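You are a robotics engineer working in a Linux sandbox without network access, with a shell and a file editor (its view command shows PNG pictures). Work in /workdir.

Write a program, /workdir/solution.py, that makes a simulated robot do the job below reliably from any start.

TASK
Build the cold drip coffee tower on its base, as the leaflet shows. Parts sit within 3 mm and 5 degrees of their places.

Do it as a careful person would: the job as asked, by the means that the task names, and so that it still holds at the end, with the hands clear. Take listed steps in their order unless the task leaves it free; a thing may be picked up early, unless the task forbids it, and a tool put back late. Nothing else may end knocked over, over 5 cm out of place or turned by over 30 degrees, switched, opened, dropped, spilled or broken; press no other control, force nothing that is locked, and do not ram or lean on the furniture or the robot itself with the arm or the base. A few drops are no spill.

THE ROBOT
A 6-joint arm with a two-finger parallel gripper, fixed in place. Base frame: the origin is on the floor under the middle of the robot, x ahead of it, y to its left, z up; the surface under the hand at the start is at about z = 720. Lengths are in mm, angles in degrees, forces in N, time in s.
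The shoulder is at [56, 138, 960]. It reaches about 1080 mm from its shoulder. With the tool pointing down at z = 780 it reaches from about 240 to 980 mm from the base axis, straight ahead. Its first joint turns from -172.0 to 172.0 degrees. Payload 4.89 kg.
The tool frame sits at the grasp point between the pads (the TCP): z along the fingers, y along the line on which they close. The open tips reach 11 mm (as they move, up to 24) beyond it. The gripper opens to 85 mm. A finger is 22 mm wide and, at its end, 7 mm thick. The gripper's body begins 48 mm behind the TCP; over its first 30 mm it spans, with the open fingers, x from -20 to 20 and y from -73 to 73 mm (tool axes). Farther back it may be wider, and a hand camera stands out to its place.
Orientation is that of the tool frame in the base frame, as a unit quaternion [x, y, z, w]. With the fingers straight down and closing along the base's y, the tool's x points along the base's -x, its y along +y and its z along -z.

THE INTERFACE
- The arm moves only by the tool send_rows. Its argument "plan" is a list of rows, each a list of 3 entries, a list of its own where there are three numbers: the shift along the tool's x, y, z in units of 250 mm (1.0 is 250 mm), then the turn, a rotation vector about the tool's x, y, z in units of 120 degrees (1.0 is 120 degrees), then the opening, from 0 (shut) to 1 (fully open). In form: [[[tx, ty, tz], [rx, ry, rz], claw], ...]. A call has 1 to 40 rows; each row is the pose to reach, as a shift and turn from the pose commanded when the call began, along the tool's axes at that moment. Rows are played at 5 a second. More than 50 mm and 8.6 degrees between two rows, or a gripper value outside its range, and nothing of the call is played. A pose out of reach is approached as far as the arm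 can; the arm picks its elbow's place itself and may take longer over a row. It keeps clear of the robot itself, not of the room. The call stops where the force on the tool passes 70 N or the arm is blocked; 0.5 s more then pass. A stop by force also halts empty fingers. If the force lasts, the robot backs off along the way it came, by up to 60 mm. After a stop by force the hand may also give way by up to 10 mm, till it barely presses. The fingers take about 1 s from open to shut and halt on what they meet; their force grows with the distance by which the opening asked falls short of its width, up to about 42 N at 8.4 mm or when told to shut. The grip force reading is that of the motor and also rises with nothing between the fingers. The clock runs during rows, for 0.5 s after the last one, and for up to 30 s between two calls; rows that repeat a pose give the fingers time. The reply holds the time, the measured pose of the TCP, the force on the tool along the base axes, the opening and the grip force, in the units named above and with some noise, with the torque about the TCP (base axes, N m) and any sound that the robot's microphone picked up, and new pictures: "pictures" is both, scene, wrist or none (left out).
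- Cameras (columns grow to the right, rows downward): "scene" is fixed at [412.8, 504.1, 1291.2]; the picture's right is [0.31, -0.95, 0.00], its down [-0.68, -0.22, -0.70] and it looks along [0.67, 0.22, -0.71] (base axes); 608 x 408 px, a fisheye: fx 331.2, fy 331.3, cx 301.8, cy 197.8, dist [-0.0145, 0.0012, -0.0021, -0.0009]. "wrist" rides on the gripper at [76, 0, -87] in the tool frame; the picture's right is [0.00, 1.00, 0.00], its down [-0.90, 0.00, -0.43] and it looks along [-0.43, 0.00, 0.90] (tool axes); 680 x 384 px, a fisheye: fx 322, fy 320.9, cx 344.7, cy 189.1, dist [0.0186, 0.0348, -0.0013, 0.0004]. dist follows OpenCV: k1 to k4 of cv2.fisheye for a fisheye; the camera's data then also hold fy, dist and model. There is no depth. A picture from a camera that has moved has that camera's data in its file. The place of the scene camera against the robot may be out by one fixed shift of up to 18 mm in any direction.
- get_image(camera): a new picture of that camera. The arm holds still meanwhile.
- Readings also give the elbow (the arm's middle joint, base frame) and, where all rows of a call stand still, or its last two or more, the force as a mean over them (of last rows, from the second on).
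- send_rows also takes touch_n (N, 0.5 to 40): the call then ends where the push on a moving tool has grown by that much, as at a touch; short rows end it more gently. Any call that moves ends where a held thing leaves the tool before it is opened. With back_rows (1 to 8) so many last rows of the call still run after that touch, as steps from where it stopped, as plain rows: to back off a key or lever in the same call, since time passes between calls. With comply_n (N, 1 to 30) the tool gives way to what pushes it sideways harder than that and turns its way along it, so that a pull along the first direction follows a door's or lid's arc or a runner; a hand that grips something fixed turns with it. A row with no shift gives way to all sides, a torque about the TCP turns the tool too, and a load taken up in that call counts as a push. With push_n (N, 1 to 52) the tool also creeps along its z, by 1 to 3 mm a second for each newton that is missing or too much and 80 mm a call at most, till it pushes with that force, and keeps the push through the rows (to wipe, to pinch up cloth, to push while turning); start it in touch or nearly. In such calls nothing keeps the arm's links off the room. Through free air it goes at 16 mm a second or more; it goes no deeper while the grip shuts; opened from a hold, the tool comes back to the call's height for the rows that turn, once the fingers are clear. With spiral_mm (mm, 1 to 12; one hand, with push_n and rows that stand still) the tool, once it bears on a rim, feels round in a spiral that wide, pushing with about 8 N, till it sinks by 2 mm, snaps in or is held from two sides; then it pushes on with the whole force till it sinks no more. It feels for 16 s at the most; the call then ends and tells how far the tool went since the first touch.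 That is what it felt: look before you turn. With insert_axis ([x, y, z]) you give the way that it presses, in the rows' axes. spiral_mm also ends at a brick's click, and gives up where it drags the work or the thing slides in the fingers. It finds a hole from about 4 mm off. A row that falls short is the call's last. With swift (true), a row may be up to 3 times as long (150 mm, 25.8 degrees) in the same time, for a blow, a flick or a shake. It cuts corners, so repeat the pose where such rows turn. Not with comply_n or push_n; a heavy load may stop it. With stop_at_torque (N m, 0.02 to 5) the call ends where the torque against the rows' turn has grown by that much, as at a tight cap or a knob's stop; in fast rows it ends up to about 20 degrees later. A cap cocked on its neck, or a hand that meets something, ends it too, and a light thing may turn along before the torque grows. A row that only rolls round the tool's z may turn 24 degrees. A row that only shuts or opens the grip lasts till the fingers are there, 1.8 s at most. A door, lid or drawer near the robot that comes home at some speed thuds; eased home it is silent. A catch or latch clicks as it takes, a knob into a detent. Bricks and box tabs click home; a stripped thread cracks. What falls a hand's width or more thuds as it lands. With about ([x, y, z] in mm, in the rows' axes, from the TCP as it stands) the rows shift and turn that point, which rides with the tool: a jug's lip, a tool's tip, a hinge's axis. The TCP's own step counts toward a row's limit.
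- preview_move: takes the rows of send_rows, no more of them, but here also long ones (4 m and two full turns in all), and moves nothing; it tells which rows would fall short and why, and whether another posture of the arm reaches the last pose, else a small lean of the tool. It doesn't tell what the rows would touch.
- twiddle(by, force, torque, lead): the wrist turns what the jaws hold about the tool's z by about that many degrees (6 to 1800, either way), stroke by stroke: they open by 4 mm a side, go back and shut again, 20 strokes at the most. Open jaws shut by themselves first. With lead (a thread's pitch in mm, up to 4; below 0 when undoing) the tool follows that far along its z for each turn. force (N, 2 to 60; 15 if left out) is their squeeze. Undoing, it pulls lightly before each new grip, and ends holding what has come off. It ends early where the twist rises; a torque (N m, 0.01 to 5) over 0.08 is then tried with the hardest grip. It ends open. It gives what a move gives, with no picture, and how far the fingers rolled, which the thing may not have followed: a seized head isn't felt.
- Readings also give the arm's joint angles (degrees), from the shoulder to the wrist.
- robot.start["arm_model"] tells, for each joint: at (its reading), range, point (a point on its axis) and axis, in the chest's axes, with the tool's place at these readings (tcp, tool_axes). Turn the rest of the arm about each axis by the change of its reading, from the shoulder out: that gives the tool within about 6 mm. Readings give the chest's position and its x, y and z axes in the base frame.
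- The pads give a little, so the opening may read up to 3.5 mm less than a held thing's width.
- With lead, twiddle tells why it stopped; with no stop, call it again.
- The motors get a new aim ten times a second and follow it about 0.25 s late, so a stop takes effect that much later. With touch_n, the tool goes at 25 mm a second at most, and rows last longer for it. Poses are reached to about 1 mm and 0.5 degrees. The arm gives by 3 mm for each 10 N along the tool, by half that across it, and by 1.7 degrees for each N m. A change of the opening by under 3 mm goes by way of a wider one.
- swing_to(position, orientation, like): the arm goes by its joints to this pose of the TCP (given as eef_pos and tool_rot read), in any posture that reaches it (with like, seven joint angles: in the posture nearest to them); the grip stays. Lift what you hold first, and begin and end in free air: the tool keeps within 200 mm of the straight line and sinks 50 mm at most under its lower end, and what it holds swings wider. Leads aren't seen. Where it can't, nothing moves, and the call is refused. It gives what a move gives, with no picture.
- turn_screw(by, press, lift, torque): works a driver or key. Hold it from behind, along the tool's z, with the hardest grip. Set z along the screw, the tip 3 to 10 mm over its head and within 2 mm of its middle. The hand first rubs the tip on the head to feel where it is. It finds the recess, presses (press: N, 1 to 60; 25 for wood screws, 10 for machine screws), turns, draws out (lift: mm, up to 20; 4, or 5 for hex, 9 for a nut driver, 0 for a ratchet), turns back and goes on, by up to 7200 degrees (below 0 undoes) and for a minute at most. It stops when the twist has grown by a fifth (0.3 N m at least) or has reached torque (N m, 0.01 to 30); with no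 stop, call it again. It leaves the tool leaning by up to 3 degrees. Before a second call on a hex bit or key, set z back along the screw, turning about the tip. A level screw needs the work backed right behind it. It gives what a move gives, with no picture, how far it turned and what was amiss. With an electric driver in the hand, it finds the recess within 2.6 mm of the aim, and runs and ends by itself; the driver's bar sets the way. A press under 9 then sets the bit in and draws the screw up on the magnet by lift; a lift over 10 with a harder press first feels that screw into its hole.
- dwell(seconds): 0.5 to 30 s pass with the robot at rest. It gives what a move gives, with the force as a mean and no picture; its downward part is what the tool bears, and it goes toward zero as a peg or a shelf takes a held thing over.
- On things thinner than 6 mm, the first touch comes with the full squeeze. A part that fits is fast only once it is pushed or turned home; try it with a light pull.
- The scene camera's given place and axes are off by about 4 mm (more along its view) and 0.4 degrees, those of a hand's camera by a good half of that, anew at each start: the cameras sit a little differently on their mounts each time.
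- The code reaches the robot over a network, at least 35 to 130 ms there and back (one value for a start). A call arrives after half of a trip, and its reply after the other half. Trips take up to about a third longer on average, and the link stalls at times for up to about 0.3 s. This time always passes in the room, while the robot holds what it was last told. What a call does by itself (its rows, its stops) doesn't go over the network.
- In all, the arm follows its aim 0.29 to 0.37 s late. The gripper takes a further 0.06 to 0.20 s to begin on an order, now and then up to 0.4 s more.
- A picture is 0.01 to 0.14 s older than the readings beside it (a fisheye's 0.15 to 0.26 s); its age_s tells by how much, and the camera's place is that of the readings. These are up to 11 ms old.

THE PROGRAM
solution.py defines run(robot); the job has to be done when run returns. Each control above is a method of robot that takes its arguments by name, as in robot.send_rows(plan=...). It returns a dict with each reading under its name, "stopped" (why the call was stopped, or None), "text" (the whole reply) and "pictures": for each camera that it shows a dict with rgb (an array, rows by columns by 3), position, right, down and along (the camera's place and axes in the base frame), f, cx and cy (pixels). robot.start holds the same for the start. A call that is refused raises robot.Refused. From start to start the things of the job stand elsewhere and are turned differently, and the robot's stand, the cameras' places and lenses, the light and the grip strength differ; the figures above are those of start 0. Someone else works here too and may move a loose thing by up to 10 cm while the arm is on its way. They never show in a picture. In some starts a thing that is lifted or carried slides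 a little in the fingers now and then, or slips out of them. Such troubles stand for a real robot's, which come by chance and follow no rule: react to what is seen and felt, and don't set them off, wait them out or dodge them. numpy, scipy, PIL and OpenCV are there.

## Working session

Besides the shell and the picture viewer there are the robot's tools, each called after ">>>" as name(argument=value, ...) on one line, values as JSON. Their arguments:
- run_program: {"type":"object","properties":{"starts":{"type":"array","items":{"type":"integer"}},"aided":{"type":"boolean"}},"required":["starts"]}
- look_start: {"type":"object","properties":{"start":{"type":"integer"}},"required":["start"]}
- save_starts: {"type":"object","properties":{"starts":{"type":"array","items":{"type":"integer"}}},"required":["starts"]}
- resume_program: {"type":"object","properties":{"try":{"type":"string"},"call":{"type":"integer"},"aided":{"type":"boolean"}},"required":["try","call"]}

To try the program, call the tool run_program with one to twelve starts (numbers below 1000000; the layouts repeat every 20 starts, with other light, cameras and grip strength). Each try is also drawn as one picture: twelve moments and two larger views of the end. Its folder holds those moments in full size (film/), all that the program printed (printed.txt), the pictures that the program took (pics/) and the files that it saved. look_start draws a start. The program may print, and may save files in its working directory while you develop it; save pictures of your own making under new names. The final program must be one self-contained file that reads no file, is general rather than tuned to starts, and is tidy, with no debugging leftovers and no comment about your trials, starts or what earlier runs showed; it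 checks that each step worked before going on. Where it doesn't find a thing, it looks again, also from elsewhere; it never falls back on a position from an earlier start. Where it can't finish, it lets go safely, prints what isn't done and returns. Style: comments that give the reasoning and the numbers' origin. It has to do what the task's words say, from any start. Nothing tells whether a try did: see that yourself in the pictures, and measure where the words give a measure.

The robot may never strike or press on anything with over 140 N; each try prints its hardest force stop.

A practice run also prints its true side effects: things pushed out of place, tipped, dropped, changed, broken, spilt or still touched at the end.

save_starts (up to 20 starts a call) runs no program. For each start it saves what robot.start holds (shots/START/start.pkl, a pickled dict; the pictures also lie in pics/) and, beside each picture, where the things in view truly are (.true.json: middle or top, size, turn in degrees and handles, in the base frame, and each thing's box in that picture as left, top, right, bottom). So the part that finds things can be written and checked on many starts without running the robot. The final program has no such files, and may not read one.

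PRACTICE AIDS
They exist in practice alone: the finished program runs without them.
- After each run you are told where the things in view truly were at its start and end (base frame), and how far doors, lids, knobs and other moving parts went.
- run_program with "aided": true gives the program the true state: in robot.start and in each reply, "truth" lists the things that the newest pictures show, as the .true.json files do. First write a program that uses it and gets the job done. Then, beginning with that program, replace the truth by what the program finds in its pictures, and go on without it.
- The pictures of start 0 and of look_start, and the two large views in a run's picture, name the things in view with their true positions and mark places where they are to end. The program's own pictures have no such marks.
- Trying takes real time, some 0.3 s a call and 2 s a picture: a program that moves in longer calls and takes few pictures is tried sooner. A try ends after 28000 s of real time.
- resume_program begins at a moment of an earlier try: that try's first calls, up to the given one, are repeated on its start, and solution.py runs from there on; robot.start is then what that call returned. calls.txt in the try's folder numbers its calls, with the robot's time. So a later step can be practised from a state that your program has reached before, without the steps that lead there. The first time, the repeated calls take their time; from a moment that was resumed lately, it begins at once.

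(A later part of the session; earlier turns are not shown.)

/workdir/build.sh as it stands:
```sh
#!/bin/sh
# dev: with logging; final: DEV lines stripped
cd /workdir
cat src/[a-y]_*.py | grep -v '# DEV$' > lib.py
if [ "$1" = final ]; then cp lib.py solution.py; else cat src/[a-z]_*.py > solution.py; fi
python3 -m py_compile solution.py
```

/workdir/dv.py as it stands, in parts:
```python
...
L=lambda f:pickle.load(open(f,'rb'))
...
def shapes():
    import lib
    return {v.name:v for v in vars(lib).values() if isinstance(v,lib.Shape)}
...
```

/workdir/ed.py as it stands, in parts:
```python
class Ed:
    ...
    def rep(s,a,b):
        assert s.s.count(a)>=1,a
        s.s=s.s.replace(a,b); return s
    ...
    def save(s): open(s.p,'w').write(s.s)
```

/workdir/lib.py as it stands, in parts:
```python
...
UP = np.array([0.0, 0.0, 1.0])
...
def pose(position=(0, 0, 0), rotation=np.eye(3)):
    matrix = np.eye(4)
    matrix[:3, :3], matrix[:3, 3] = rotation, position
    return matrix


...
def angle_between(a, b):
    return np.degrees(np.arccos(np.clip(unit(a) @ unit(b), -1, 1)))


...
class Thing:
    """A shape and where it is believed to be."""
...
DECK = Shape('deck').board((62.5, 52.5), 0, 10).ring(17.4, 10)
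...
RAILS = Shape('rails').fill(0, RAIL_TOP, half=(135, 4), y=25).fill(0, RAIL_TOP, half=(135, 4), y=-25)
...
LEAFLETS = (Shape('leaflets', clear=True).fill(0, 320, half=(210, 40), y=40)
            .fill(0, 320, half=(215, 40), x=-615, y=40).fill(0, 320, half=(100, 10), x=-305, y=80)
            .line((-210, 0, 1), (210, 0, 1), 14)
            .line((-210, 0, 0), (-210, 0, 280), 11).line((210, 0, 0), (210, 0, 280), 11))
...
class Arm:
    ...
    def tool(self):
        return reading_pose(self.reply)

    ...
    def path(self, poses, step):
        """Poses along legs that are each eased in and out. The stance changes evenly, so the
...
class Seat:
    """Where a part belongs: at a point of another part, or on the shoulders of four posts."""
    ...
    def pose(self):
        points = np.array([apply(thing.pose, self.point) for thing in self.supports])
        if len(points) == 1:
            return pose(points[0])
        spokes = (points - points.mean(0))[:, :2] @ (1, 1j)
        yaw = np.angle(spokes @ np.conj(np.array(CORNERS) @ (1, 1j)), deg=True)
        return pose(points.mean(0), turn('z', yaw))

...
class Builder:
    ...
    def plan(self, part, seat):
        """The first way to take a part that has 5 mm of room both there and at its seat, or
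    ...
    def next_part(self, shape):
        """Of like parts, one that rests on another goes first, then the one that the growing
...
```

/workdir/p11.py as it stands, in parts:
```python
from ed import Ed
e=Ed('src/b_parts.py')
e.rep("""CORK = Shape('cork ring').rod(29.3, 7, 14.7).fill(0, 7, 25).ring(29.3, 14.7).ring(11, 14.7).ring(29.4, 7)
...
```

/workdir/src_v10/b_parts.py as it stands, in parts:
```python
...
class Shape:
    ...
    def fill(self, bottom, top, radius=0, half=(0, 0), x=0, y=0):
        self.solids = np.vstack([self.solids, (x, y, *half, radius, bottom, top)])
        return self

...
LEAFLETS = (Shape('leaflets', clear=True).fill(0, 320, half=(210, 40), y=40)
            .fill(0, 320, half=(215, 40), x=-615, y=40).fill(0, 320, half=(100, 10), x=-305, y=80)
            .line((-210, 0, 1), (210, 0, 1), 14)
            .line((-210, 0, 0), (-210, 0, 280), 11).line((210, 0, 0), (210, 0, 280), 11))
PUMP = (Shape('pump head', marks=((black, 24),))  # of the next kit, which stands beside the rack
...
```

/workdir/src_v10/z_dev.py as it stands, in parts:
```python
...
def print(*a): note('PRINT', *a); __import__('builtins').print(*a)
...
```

View /workdir/v/a.png

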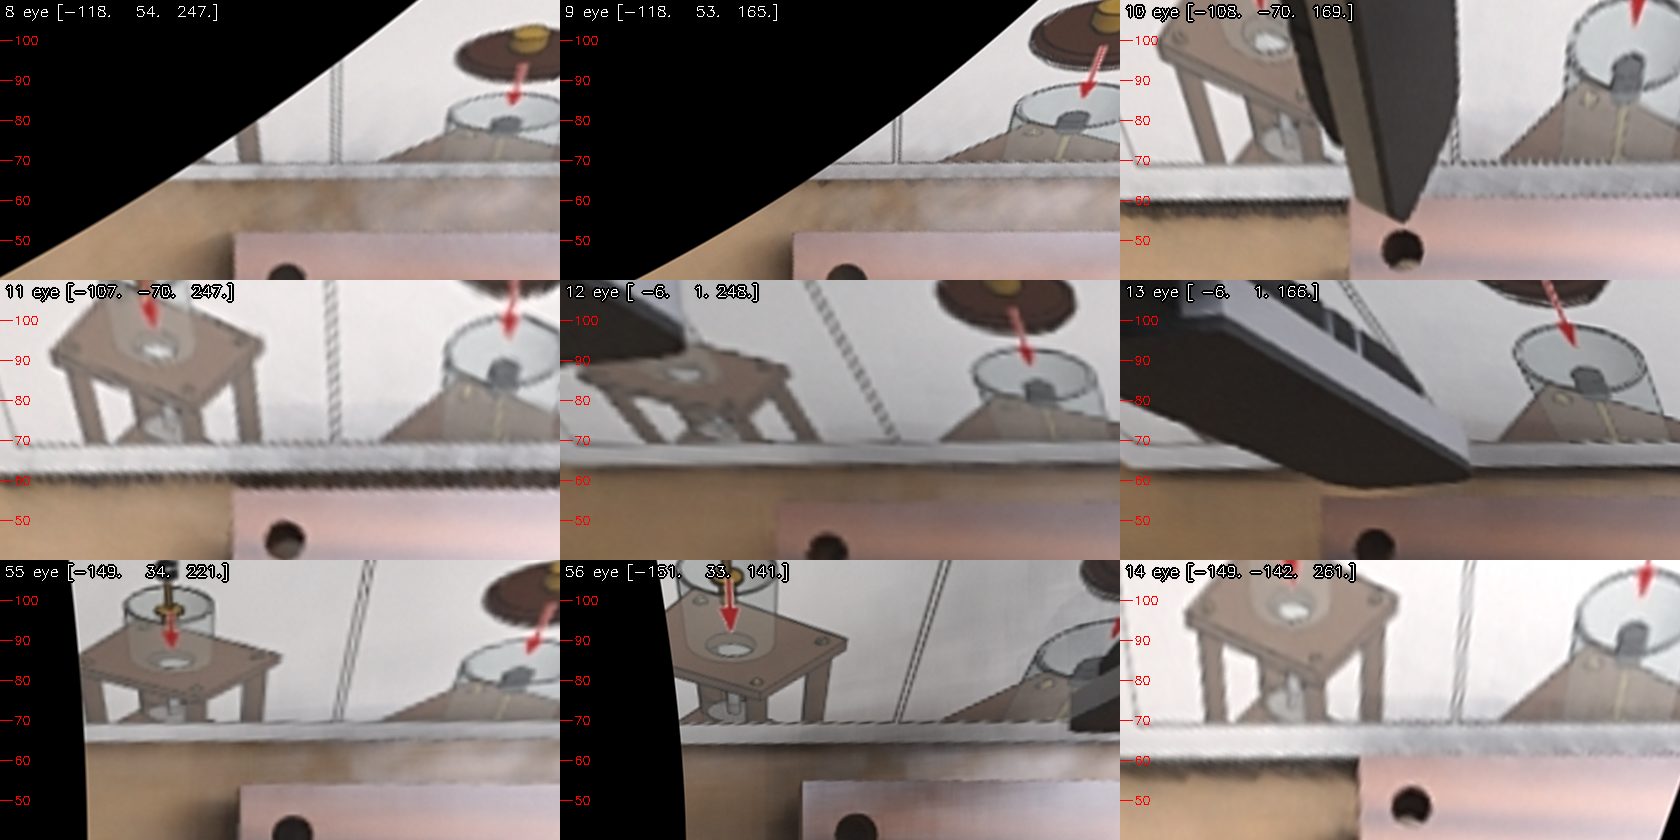

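```bash
cd /workdir && grep -n "def next_part" -A16 src/e_task.py; grep -n "def fit(" -A75 src/e_task.py | grep -v "# DEV"; sed -n 983,1012p src/e_task.py
```

```text
932:    def next_part(self, shape):
933-        """Of like parts, one that rests on another goes first, then the one that the growing
934-        tower would hem in most. One that lies on its side goes last, when fewer stand round it."""
935-        def rank(part):
936-            tools, tower = next(grips(part, self.table))[1], [Thing(TOWER, self.base.pose)]
937-            return (not standing(part.pose, 65), part.pose[2, 3] < self.table + RAIL_TOP + 5,
938-                    max(self.arm.room([tool], 85, tower, -np.inf) for tool in tools))
939-
940-        if not any(t.shape is shape for t in self.loose):
941-            self.origin = pose(self.socket.pose[:3, 3] - 50 * UP)  # unknown; the valve lies near the rack
942-            self.loose.append(Thing(shape, self.origin))
943-            self.seek(self.loose[-1])
944-        return min((t for t in self.loose if t.shape is shape), key=rank)
945-
946-    def fit(self, shape, seat):
947-        """Bring a part to its seat, with new tries after setbacks."""
948-        part, trouble, arrived = self.next_part(shape), None, False
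946:    def fit(self, shape, seat):
947-        """Bring a part to its seat, with new tries after setbacks."""
948-        part, trouble, arrived = self.next_part(shape), None, False
949-        for _ in range(25):
950-            try:
951-                if self.held is not None:
952-                    self.set_down()
953-                elif arrived:  # also when it slipped just over the seat: it may have dropped in
954-                    self.inspect(part, seat)
955-                    self.loose.remove(part)
956-                    self.built.append(part)
957-                    return part
958-                elif trouble is Lost:
959-                    self.seek(self.latest)
960-                    part, trouble = self.next_part(shape), None
961-                elif trouble is Hemmed:
962-                    trouble = None
963-                    self.make_room(part)
964-                elif not standing(part.pose):
965-                    self.stand_up(part)
966-                else:
967-                    self.take(part, seat)
968-                    self.put(seat)
969-            except Setback as setback:
970-                print(f'{shape.name}: {setback}; trying again')
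972-                trouble = Lost if trouble is Lost else type(setback)
973-                if self.held is None:
974-                    self.back_off()
975-            arrived = not arrived and apart(part.pose, seat.pose) < 10
976-        raise Stuck(f'the {shape.name} could not be fitted')
977-
978-    def middle_of(self, support, height):
979-        """A seat on a support's axis. The joints' play of 1 mm each must not add up, so it is
980-        drawn halfway toward the base's axis, by 0.4 mm at the most."""
981-        off = support.pose[:3, :3].T @ ((self.base.pose - support.pose)[:3, 3] * (1, 1, 0))
982-        return Seat([support], height * UP + unit(off) * min(np.linalg.norm(off) / 2, 0.4))
983-
984-    def build(self):
985-        """The leaflet's steps. Each seat is where the part's foot comes to lie on its support."""
986-        self.take_stock()
987-        glass = self.fit(GLASS, self.middle_of(self.base, RECESS_FLOOR))
988-        self.fit(CORK, self.middle_of(glass, 66 - 6.7))  # its plug goes into the glass
989-        pale = [self.fit(PALE_POST, Seat([self.base], (*corner, BASE_TOP))) for corner in CORNERS]
990-        deck = self.fit(DECK, Seat(pale, (0, 0, 88)))
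991-        chamber = self.fit(CHAMBER, self.middle_of(deck, 10 - 14))  # its spout goes through the deck
992-        self.fit(SPREADER, self.middle_of(chamber, 49))  # on the coffee
993-        dark = [self.fit(DARK_POST, Seat([post], (0, 0, 88 + 10))) for post in pale]  # on the deck
994-        deck = self.fit(DECK, Seat(dark, (0, 0, 100)))
995-        reservoir = self.fit(RESERVOIR, self.middle_of(deck, 10 - 12))
996-        self.fit(VALVE, self.middle_of(reservoir, 17 - 25))  # its collar on the reservoir's floor
997-        self.fit(LID, self.middle_of(reservoir, 74 - 6))
998-
999-    def withdraw(self):
1000-        """Leave the hand empty and clear of everything. What it holds is set down in
1001-        a free place, or else straight down till it rests."""
1002-        with suppress(Stuck):
1003-            if self.held is not None:
1004-                self.set_down()
1005-        with suppress(Stuck):
1006-            if self.held is not None:
1007-                any(self.arm.feel(shifted(self.arm.aim, -150 * UP)) for _ in range(3))
1008-                self.release()
1009-        self.back_off()
1010-
1011-
1012-STEPS = (['catch glass', 'cork ring'] + 4 * ['pale post'] + ['lower deck', 'coffee chamber', 'drip spreader']
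1013-         + 4 * ['dark post'] + ['upper deck', 'reservoir', 'valve', 'lid'])
1014-
1015-
1016-def run(robot):
1017-    builder = Builder(robot)
1018-    try:
1019-        builder.build()
1020-        print('The tower is built.')
1021-    except (Stuck, robot.Refused) as problem:

    def build(self):
        """The leaflet's steps. Each seat is where the part's foot comes to lie on its support."""
        self.take_stock()
        glass = self.fit(GLASS, self.middle_of(self.base, RECESS_FLOOR))
        self.fit(CORK, self.middle_of(glass, 66 - 6.7))  # its plug goes into the glass
        pale = [self.fit(PALE_POST, Seat([self.base], (*corner, BASE_TOP))) for corner in CORNERS]
        deck = self.fit(DECK, Seat(pale, (0, 0, 88)))
        chamber = self.fit(CHAMBER, self.middle_of(deck, 10 - 14))  # its spout goes through the deck
        self.fit(SPREADER, self.middle_of(chamber, 49))  # on the coffee
        dark = [self.fit(DARK_POST, Seat([post], (0, 0, 88 + 10))) for post in pale]  # on the deck
        deck = self.fit(DECK, Seat(dark, (0, 0, 100)))
        reservoir = self.fit(RESERVOIR, self.middle_of(deck, 10 - 12))
        self.fit(VALVE, self.middle_of(reservoir, 17 - 25))  # its collar on the reservoir's floor
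        self.fit(LID, self.middle_of(reservoir, 74 - 6))

    def withdraw(self):
        """Leave the hand empty and clear of everything. What it holds is set down in
        a free place, or else straight down till it rests."""
        with suppress(Stuck):
            if self.held is not None:
                self.set_down()
        with suppress(Stuck):
            if self.held is not None:
                any(self.arm.feel(shifted(self.arm.aim, -150 * UP)) for _ in range(3))
                self.release()
        self.back_off()


STEPS = (['catch glass', 'cork ring'] + 4 * ['pale post'] + ['lower deck', 'coffee chamber', 'drip spreader']
```

```bash
cd /workdir && cat > t71.py <<'E'
# deck grips in the recorded states of every layout, without and with the lip
from dv import *
import lib,re,os
from lib import *
S=shapes(); latest={}
for d in sorted(glob.glob('runs/*_start*')):
    if os.path.exists(d+'/state13.pkl') and os.path.exists(d+'/state06.pkl') and 'INJECT' not in open(d+'/log.txt').read(): latest[int(d.split('start')[1])%20]=d
plain=LEAFLETS.solids[:3].copy(); lip=np.vstack([plain,(0,-5,210,5,0,7,12)]) if len(LEAFLETS.solids)==3 else LEAFLETS.solids.copy()
class R: pass
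for lay,d in sorted(latest.items()):
    out=f'{lay:2d} {d[5:]:13s}'
    for k in (6,13):
        st=L(f'{d}/state{k:02d}.pkl'); r=R(); r.start=L(f'shots/{lay}/start.pkl'); b=Builder(r); b.table=st['table']
        for n in ('fixtures','loose','built'): setattr(b,n,[Thing(S[a],p) for a,p in st[n]])
        b.base=b.built[0]; row=[t for t in b.fixtures if t.shape is RAILS][0].pose
        seat=Seat(b.built[-4:],(0,0,88 if k==6 else 100)); part=b.next_part(DECK)
        for sol in plain,lip:
            LEAFLETS.solids=sol; p=b.plan(part,seat)
            if p.tool is None: out+=' | NONE'; continue
            off=row[:3,:3].T@(p.tool[:3,3]-part.pose[:3,3])
            out+=f" | {'far ' if off[1]>20 else 'near' if off[1]<-20 else 'end '} o{p.opening:.0f} p{angle_between(p.tool[:3,2],-UP):2.0f} r{p.room:4.1f}"
        out+='   '
    print(out,flush=True)
E
./build.sh final; cmp solution.py final_d.py; time python3 t71.py
```

```text
 0 013_start60   | far  o55 p 0 r15.5 | far  o55 p 0 r15.5    | far  o55 p 0 r 8.5 | far  o55 p 0 r 8.5   
 1 013_start61   | far  o55 p 0 r 7.7 | near o55 p 8 r 5.8    | far  o55 p 0 r 7.7 | near o55 p 8 r13.5   
 2 029_start142  | far  o55 p 0 r 5.5 | near o55 p16 r 8.2    | far  o55 p 0 r 5.5 | near o55 p 8 r14.4   
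 3 013_start63   | near o55 p 0 r 5.3 | near o55 p 0 r 5.3    | far  o55 p 0 r 6.4 | near o55 p 8 r15.5   
 4 013_start64   | near o55 p 0 r15.5 | near o55 p 0 r15.5    | far  o55 p16 r 8.8 | end  o65 p 8 r 6.2   
 5 013_start65   | far  o55 p 0 r15.0 | near o55 p 0 r15.5    | far  o55 p 8 r 6.1 | far  o55 p 8 r 6.1   
 6 013_start66   | near o55 p 0 r15.5 | near o55 p 0 r15.5    | near o55 p 0 r15.5 | near o55 p 0 r15.5   
 7 013_start67   | near o55 p 0 r15.5 | near o55 p 0 r15.5    | far  o55 p16 r 6.9 | end  o65 p 8 r 5.3   
 8 029_start228  | near o55 p 0 r 8.7 | near o55 p 0 r 8.7    | far  o47 p 0 r 6.2 | near o55 p 8 r15.5   
 9 014_start69   | near o55 p 0 r15.5 | near o55 p 0 r15.5    | far  o55 p 0 r 5.5 | near o55 p26 r12.9   
10 014_start70   | far  o55 p 0 r15.5 | near o55 p 0 r15.4    | far  o55 p 0 r15.5 | near o55 p 0 r15.5   
11 029_start131  | far  o55 p 0 r15.5 | far  o55 p 0 r15.5    | far  o55 p 0 r15.5 | far  o55 p 0 r 7.4   
12 014_start72   | near o55 p 0 r15.5 | near o55 p 0 r15.5    | near o55 p 0 r15.5 | near o55 p 0 r15.5   
13 014_start73   | far  o55 p 0 r 9.9 | near o47 p16 r 6.1    | far  o55 p 0 r 9.9 | near o55 p 8 r 5.4   
14 029_start134  | near o55 p 0 r15.3 | near o55 p 0 r15.3    | near o55 p16 r10.5 | near o55 p16 r10.5   
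17 012_start57   | far  o55 p 0 r15.4 | far  o55 p 0 r 7.3    | near o55 p 8 r 3.1 | near o55 p 8 r 3.1   
real	0m8.322s
user	0m8.424s
sys	0m0.064s
```

```bash
cd /workdir && grep -H -E "take deck" runs/0[1-3]*/log.txt | sed -E 's/.*yaw,pitch \[ *[-0-9.]+ +([-0-9.]+) *\] open ([0-9]+).*/\1 \2/' | sed -E 's/-//; s/\. / /' | sort | uniq -c; grep -H -E "take deck.*(open (65|57)|(16|26|38)\. ?\] open)" runs/0[1-3]*/log.txt | cut -c1-140; grep -l "deck: the fingers met" runs/*/printed.txt | tr '\n' ' '; echo; grep -h "^deck" runs/02[1-9]*/printed.txt runs/03*/printed.txt | sort | uniq -c
```

```text
      7 0 47
     94 0 55
     14 0 65
      1 0.2 55
      1 1 55
      1 1.1 55
      1 1.2 55
      1 1.6 55
      6 16 55
      2 16 65
      2 26 47
      1 26 55
      9 26 57
      1 26 65
      1 8 47
     35 8 55
     13 8 65
runs/010_start44/log.txt:[297 v80] take deck [679.  345.5 732. ] yaw,pitch [133.6 -16. ] open 55
runs/013_start64/log.txt:[336 v83] take deck [678.5 345.5 732. ] yaw,pitch [133.5 -16. ] open 55 room 8.84
runs/013_start67/log.txt:[383 v83] take deck [645.6 380.3 732. ] yaw,pitch [136.2 -16. ] open 55 room 6.90
runs/014_start74/log.txt:[377 v96] take deck [833.4 411.4 732. ] yaw,pitch [135. -16.] open 55 room 10.51
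runs/014_start75/log.txt:[208 v54] take deck [903.7 340.7 732. ] yaw,pitch [-45. -26.] open 47 room 5.02
runs/018_start94/log.txt:[393 v98] take deck [832.9 411.2 732. ] yaw,pitch [135. -16.] open 55 room 10.23
runs/019_start92/log.txt:[789 v181] take deck [710.6 362.9 732. ] yaw,pitch [-51.2 -26. ] open 47 room 3.08
runs/019_start95/log.txt:[374 v91] take deck [903.3 340.8 732. ] yaw,pitch [-45. -26.] open 55 room 6.10
runs/020_start100/log.txt:[324 v84] take deck [678.6 531.6 732. ] yaw,pitch [45.8  0. ] open 65 room 9.96
runs/020_start100/log.txt:[357 v92] take deck [687.7 465.5 732. ] yaw,pitch [45.5 26. ] open 57 room 5.04
runs/020_start100/log.txt:[363 v94] take deck [690.  465.7 732. ] yaw,pitch [-134.    8.] open 65 room 2.57
runs/020_start100/log.txt:[392 v102] take deck [687.8 465.6 732. ] yaw,pitch [45.6 26. ] open 57 room 4.95
runs/020_start100/log.txt:[398 v104] take deck [690.6 465.9 732. ] yaw,pitch [-133.8    8. ] open 65 room 2.57
runs/020_start100/log.txt:[427 v112] take deck [687.9 465.7 732. ] yaw,pitch [45.7 26. ] open 57 room 5.05
runs/020_start100/log.txt:[433 v114] take deck [690.3 465.9 732. ] yaw,pitch [-133.7    8. ] open 65 room 2.57
runs/020_start100/log.txt:[462 v122] take deck [687.6 465.5 732. ] yaw,pitch [45.3 26. ] open 57 room 4.83
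runs/020_start100/log.txt:[468 v124] take deck [690.  465.9 732. ] yaw,pitch [-134.    8.] open 65 room 2.57
runs/020_start100/log.txt:[497 v132] take deck [688.  465.7 732. ] yaw,pitch [45.8 26. ] open 57 room 5.00
runs/020_start100/log.txt:[503 v134] take deck [690.3 465.7 732. ] yaw,pitch [-134.    8.] open 65 room 2.57
runs/020_start100/log.txt:[510 v136] take deck [686.9 462.9 732. ] yaw,pitch [45.9 26. ] open 65 room 6.86
runs/020_start100/log.txt:[517 v138] take deck [690.1 465.8 732. ] yaw,pitch [46.2 26. ] open 57 room 3.42
runs/020_start100/log.txt:[523 v140] take deck [690.  465.9 732. ] yaw,pitch [-133.8    8. ] open 65 room 2.57
runs/020_start100/log.txt:[550 v148] take deck [687.7 465.6 732. ] yaw,pitch [45.6 26. ] open 57 room 5.09
runs/020_start100/log.txt:[556 v150] take deck [689.8 465.9 732. ] yaw,pitch [46.2 26. ] open 57 room 3.59
runs/020_start100/log.txt:[586 v158] take deck [690.  469.4 732. ] yaw,pitch [-132.9    8. ] open 65 room 2.57
runs/020_start100/log.txt:[631 v172] take deck [690.1 469.  732. ] yaw,pitch [-132.9    8. ] open 65 room 2.57
runs/020_start100/log.txt:[679 v187] take deck [690.2 469.6 732. ] yaw,pitch [-132.9    8. ] open 65 room 2.57
runs/020_start100/log.txt:[724 v201] take deck [690.1 469.4 732. ] yaw,pitch [-132.9    8. ] open 65 room 2.57
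runs/020_start100/log.txt:[772 v216] take deck [690.4 469.3 732. ] yaw,pitch [-132.8    8. ] open 65 room 2.57
runs/020_start100/log.txt:[779 v218] take deck [689.4 464.9 732. ] yaw,pitch [46.9 26. ] open 57 room 4.60
runs/020_start100/log.txt:[786 v220] take deck [691.4 468.8 732. ] yaw,pitch [-133.5    8. ] open 65 room 2.57
runs/020_start100/log.txt:[816 v229] take deck [690.2 469.4 732. ] yaw,pitch [-132.8    8. ] open 65 room 2.57
runs/020_start101/log.txt:[243 v62] take deck [616.5 415.6 732. ] yaw,pitch [-135.1    0. ] open 65 room 9.97
runs/020_start101/log.txt:[274 v70] take deck [641.8 410.9 732. ] yaw,pitch [-130.7   16. ] open 65 room 5.33
runs/020_start101/log.txt:[483 v122] take deck [726.7 305.2 732. ] yaw,pitch [-135.1    0. ] open 65 room 9.99
runs/020_start102/log.txt:[227 v58] take deck [616.3 486.2 732. ] yaw,pitch [45.  0.] open 65 room 9.94
runs/020_start102/log.txt:[397 v100] take deck [726.6 375.7 732. ] yaw,pitch [-135.1    0. ] open 65 room 9.94
runs/020_start103/log.txt:[244 v62] take deck [722.8 380.4 732. ] yaw,pitch [-135.    0.] open 65 room 9.95
runs/020_start103/log.txt:[276 v70] take deck [727.3 379.2 732. ] yaw,pitch [-133.7    0. ] open 65 room 5.99
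runs/020_start103/log.txt:[465 v116] take deck [832.8 270.2 732. ] yaw,pitch [-135.1    0. ] open 65 room 9.89
runs/020_start96/log.txt:[231 v58] take deck [779.6 457.8 732. ] yaw,pitch [45.5  0. ] open 65 room 9.94
runs/020_start97/log.txt:[280 v71] take deck [796.  431.4 732. ] yaw,pitch [44.1  0. ] open 65 room 9.83
runs/020_start98/log.txt:[288 v73] take deck [687.4 384.1 732. ] yaw,pitch [-132.    0.] open 65 room 9.88
runs/020_start98/log.txt:[675 v172] take deck [803.3 279.7 732. ] yaw,pitch [-132.    0.] open 65 room 5.99
runs/020_start99/log.txt:[313 v77] take deck [687.7 415.8 732. ] yaw,pitch [45.  0.] open 65 room 9.99
runs/020_start99/log.txt:[346 v85] take deck [689.  435.2 732. ] yaw,pitch [ 45.4 -16. ] open 65 room 5.45
runs/020_start99/log.txt:[534 v131] take deck [797.9 305.6 732. ] yaw,pitch [-135.1    0. ] open 65 room 5.70
runs/029_start134/log.txt:[379 v96] take deck [833.  411.8 732. ] yaw,pitch [134.9 -16. ] open 55 room 10.46
runs/020_start100/printed.txt runs/024_start168/printed.txt runs/031_start242/printed.txt runs/031_start243/printed.txt 
      9 deck: it slipped out of the fingers; trying again
      3 deck: the fingers met something; trying again
```

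```bash
cd /workdir && python3 - <<'E'
from ed import Ed
e=Ed('src/b_parts.py')
e.rep("""x=-305, y=80)
""","""x=-305, y=80)
            .fill(7, 12, half=(210, 5), y=-5)  # the stand's lip, 12 high and 5 in front of the sheet's foot
""")
e.save()
E
./build.sh; sed -n 179,185p src/b_parts.py; grep -n "^INJECT\|^RESUME" solution.py
```

```text
# Our leaflet, the next kit's to its left, and the window sill in the gap; z runs up the sheets.
LEAFLETS = (Shape('leaflets', clear=True).fill(0, 320, half=(210, 40), y=40)
            .fill(0, 320, half=(215, 40), x=-615, y=40).fill(0, 320, half=(100, 10), x=-305, y=80)
            .fill(7, 12, half=(210, 5), y=-5)  # the stand's lip, 12 high and 5 in front of the sheet's foot
            .line((-210, 0, 1), (210, 0, 1), 14)
            .line((-210, 0, 0), (-210, 0, 280), 11).line((210, 0, 0), (210, 0, 280), 11))
PUMP = (Shape('pump head', marks=((black, 24),))  # of the next kit, which stands beside the rack
1909:RESUME = None
1910:INJECT = None
```

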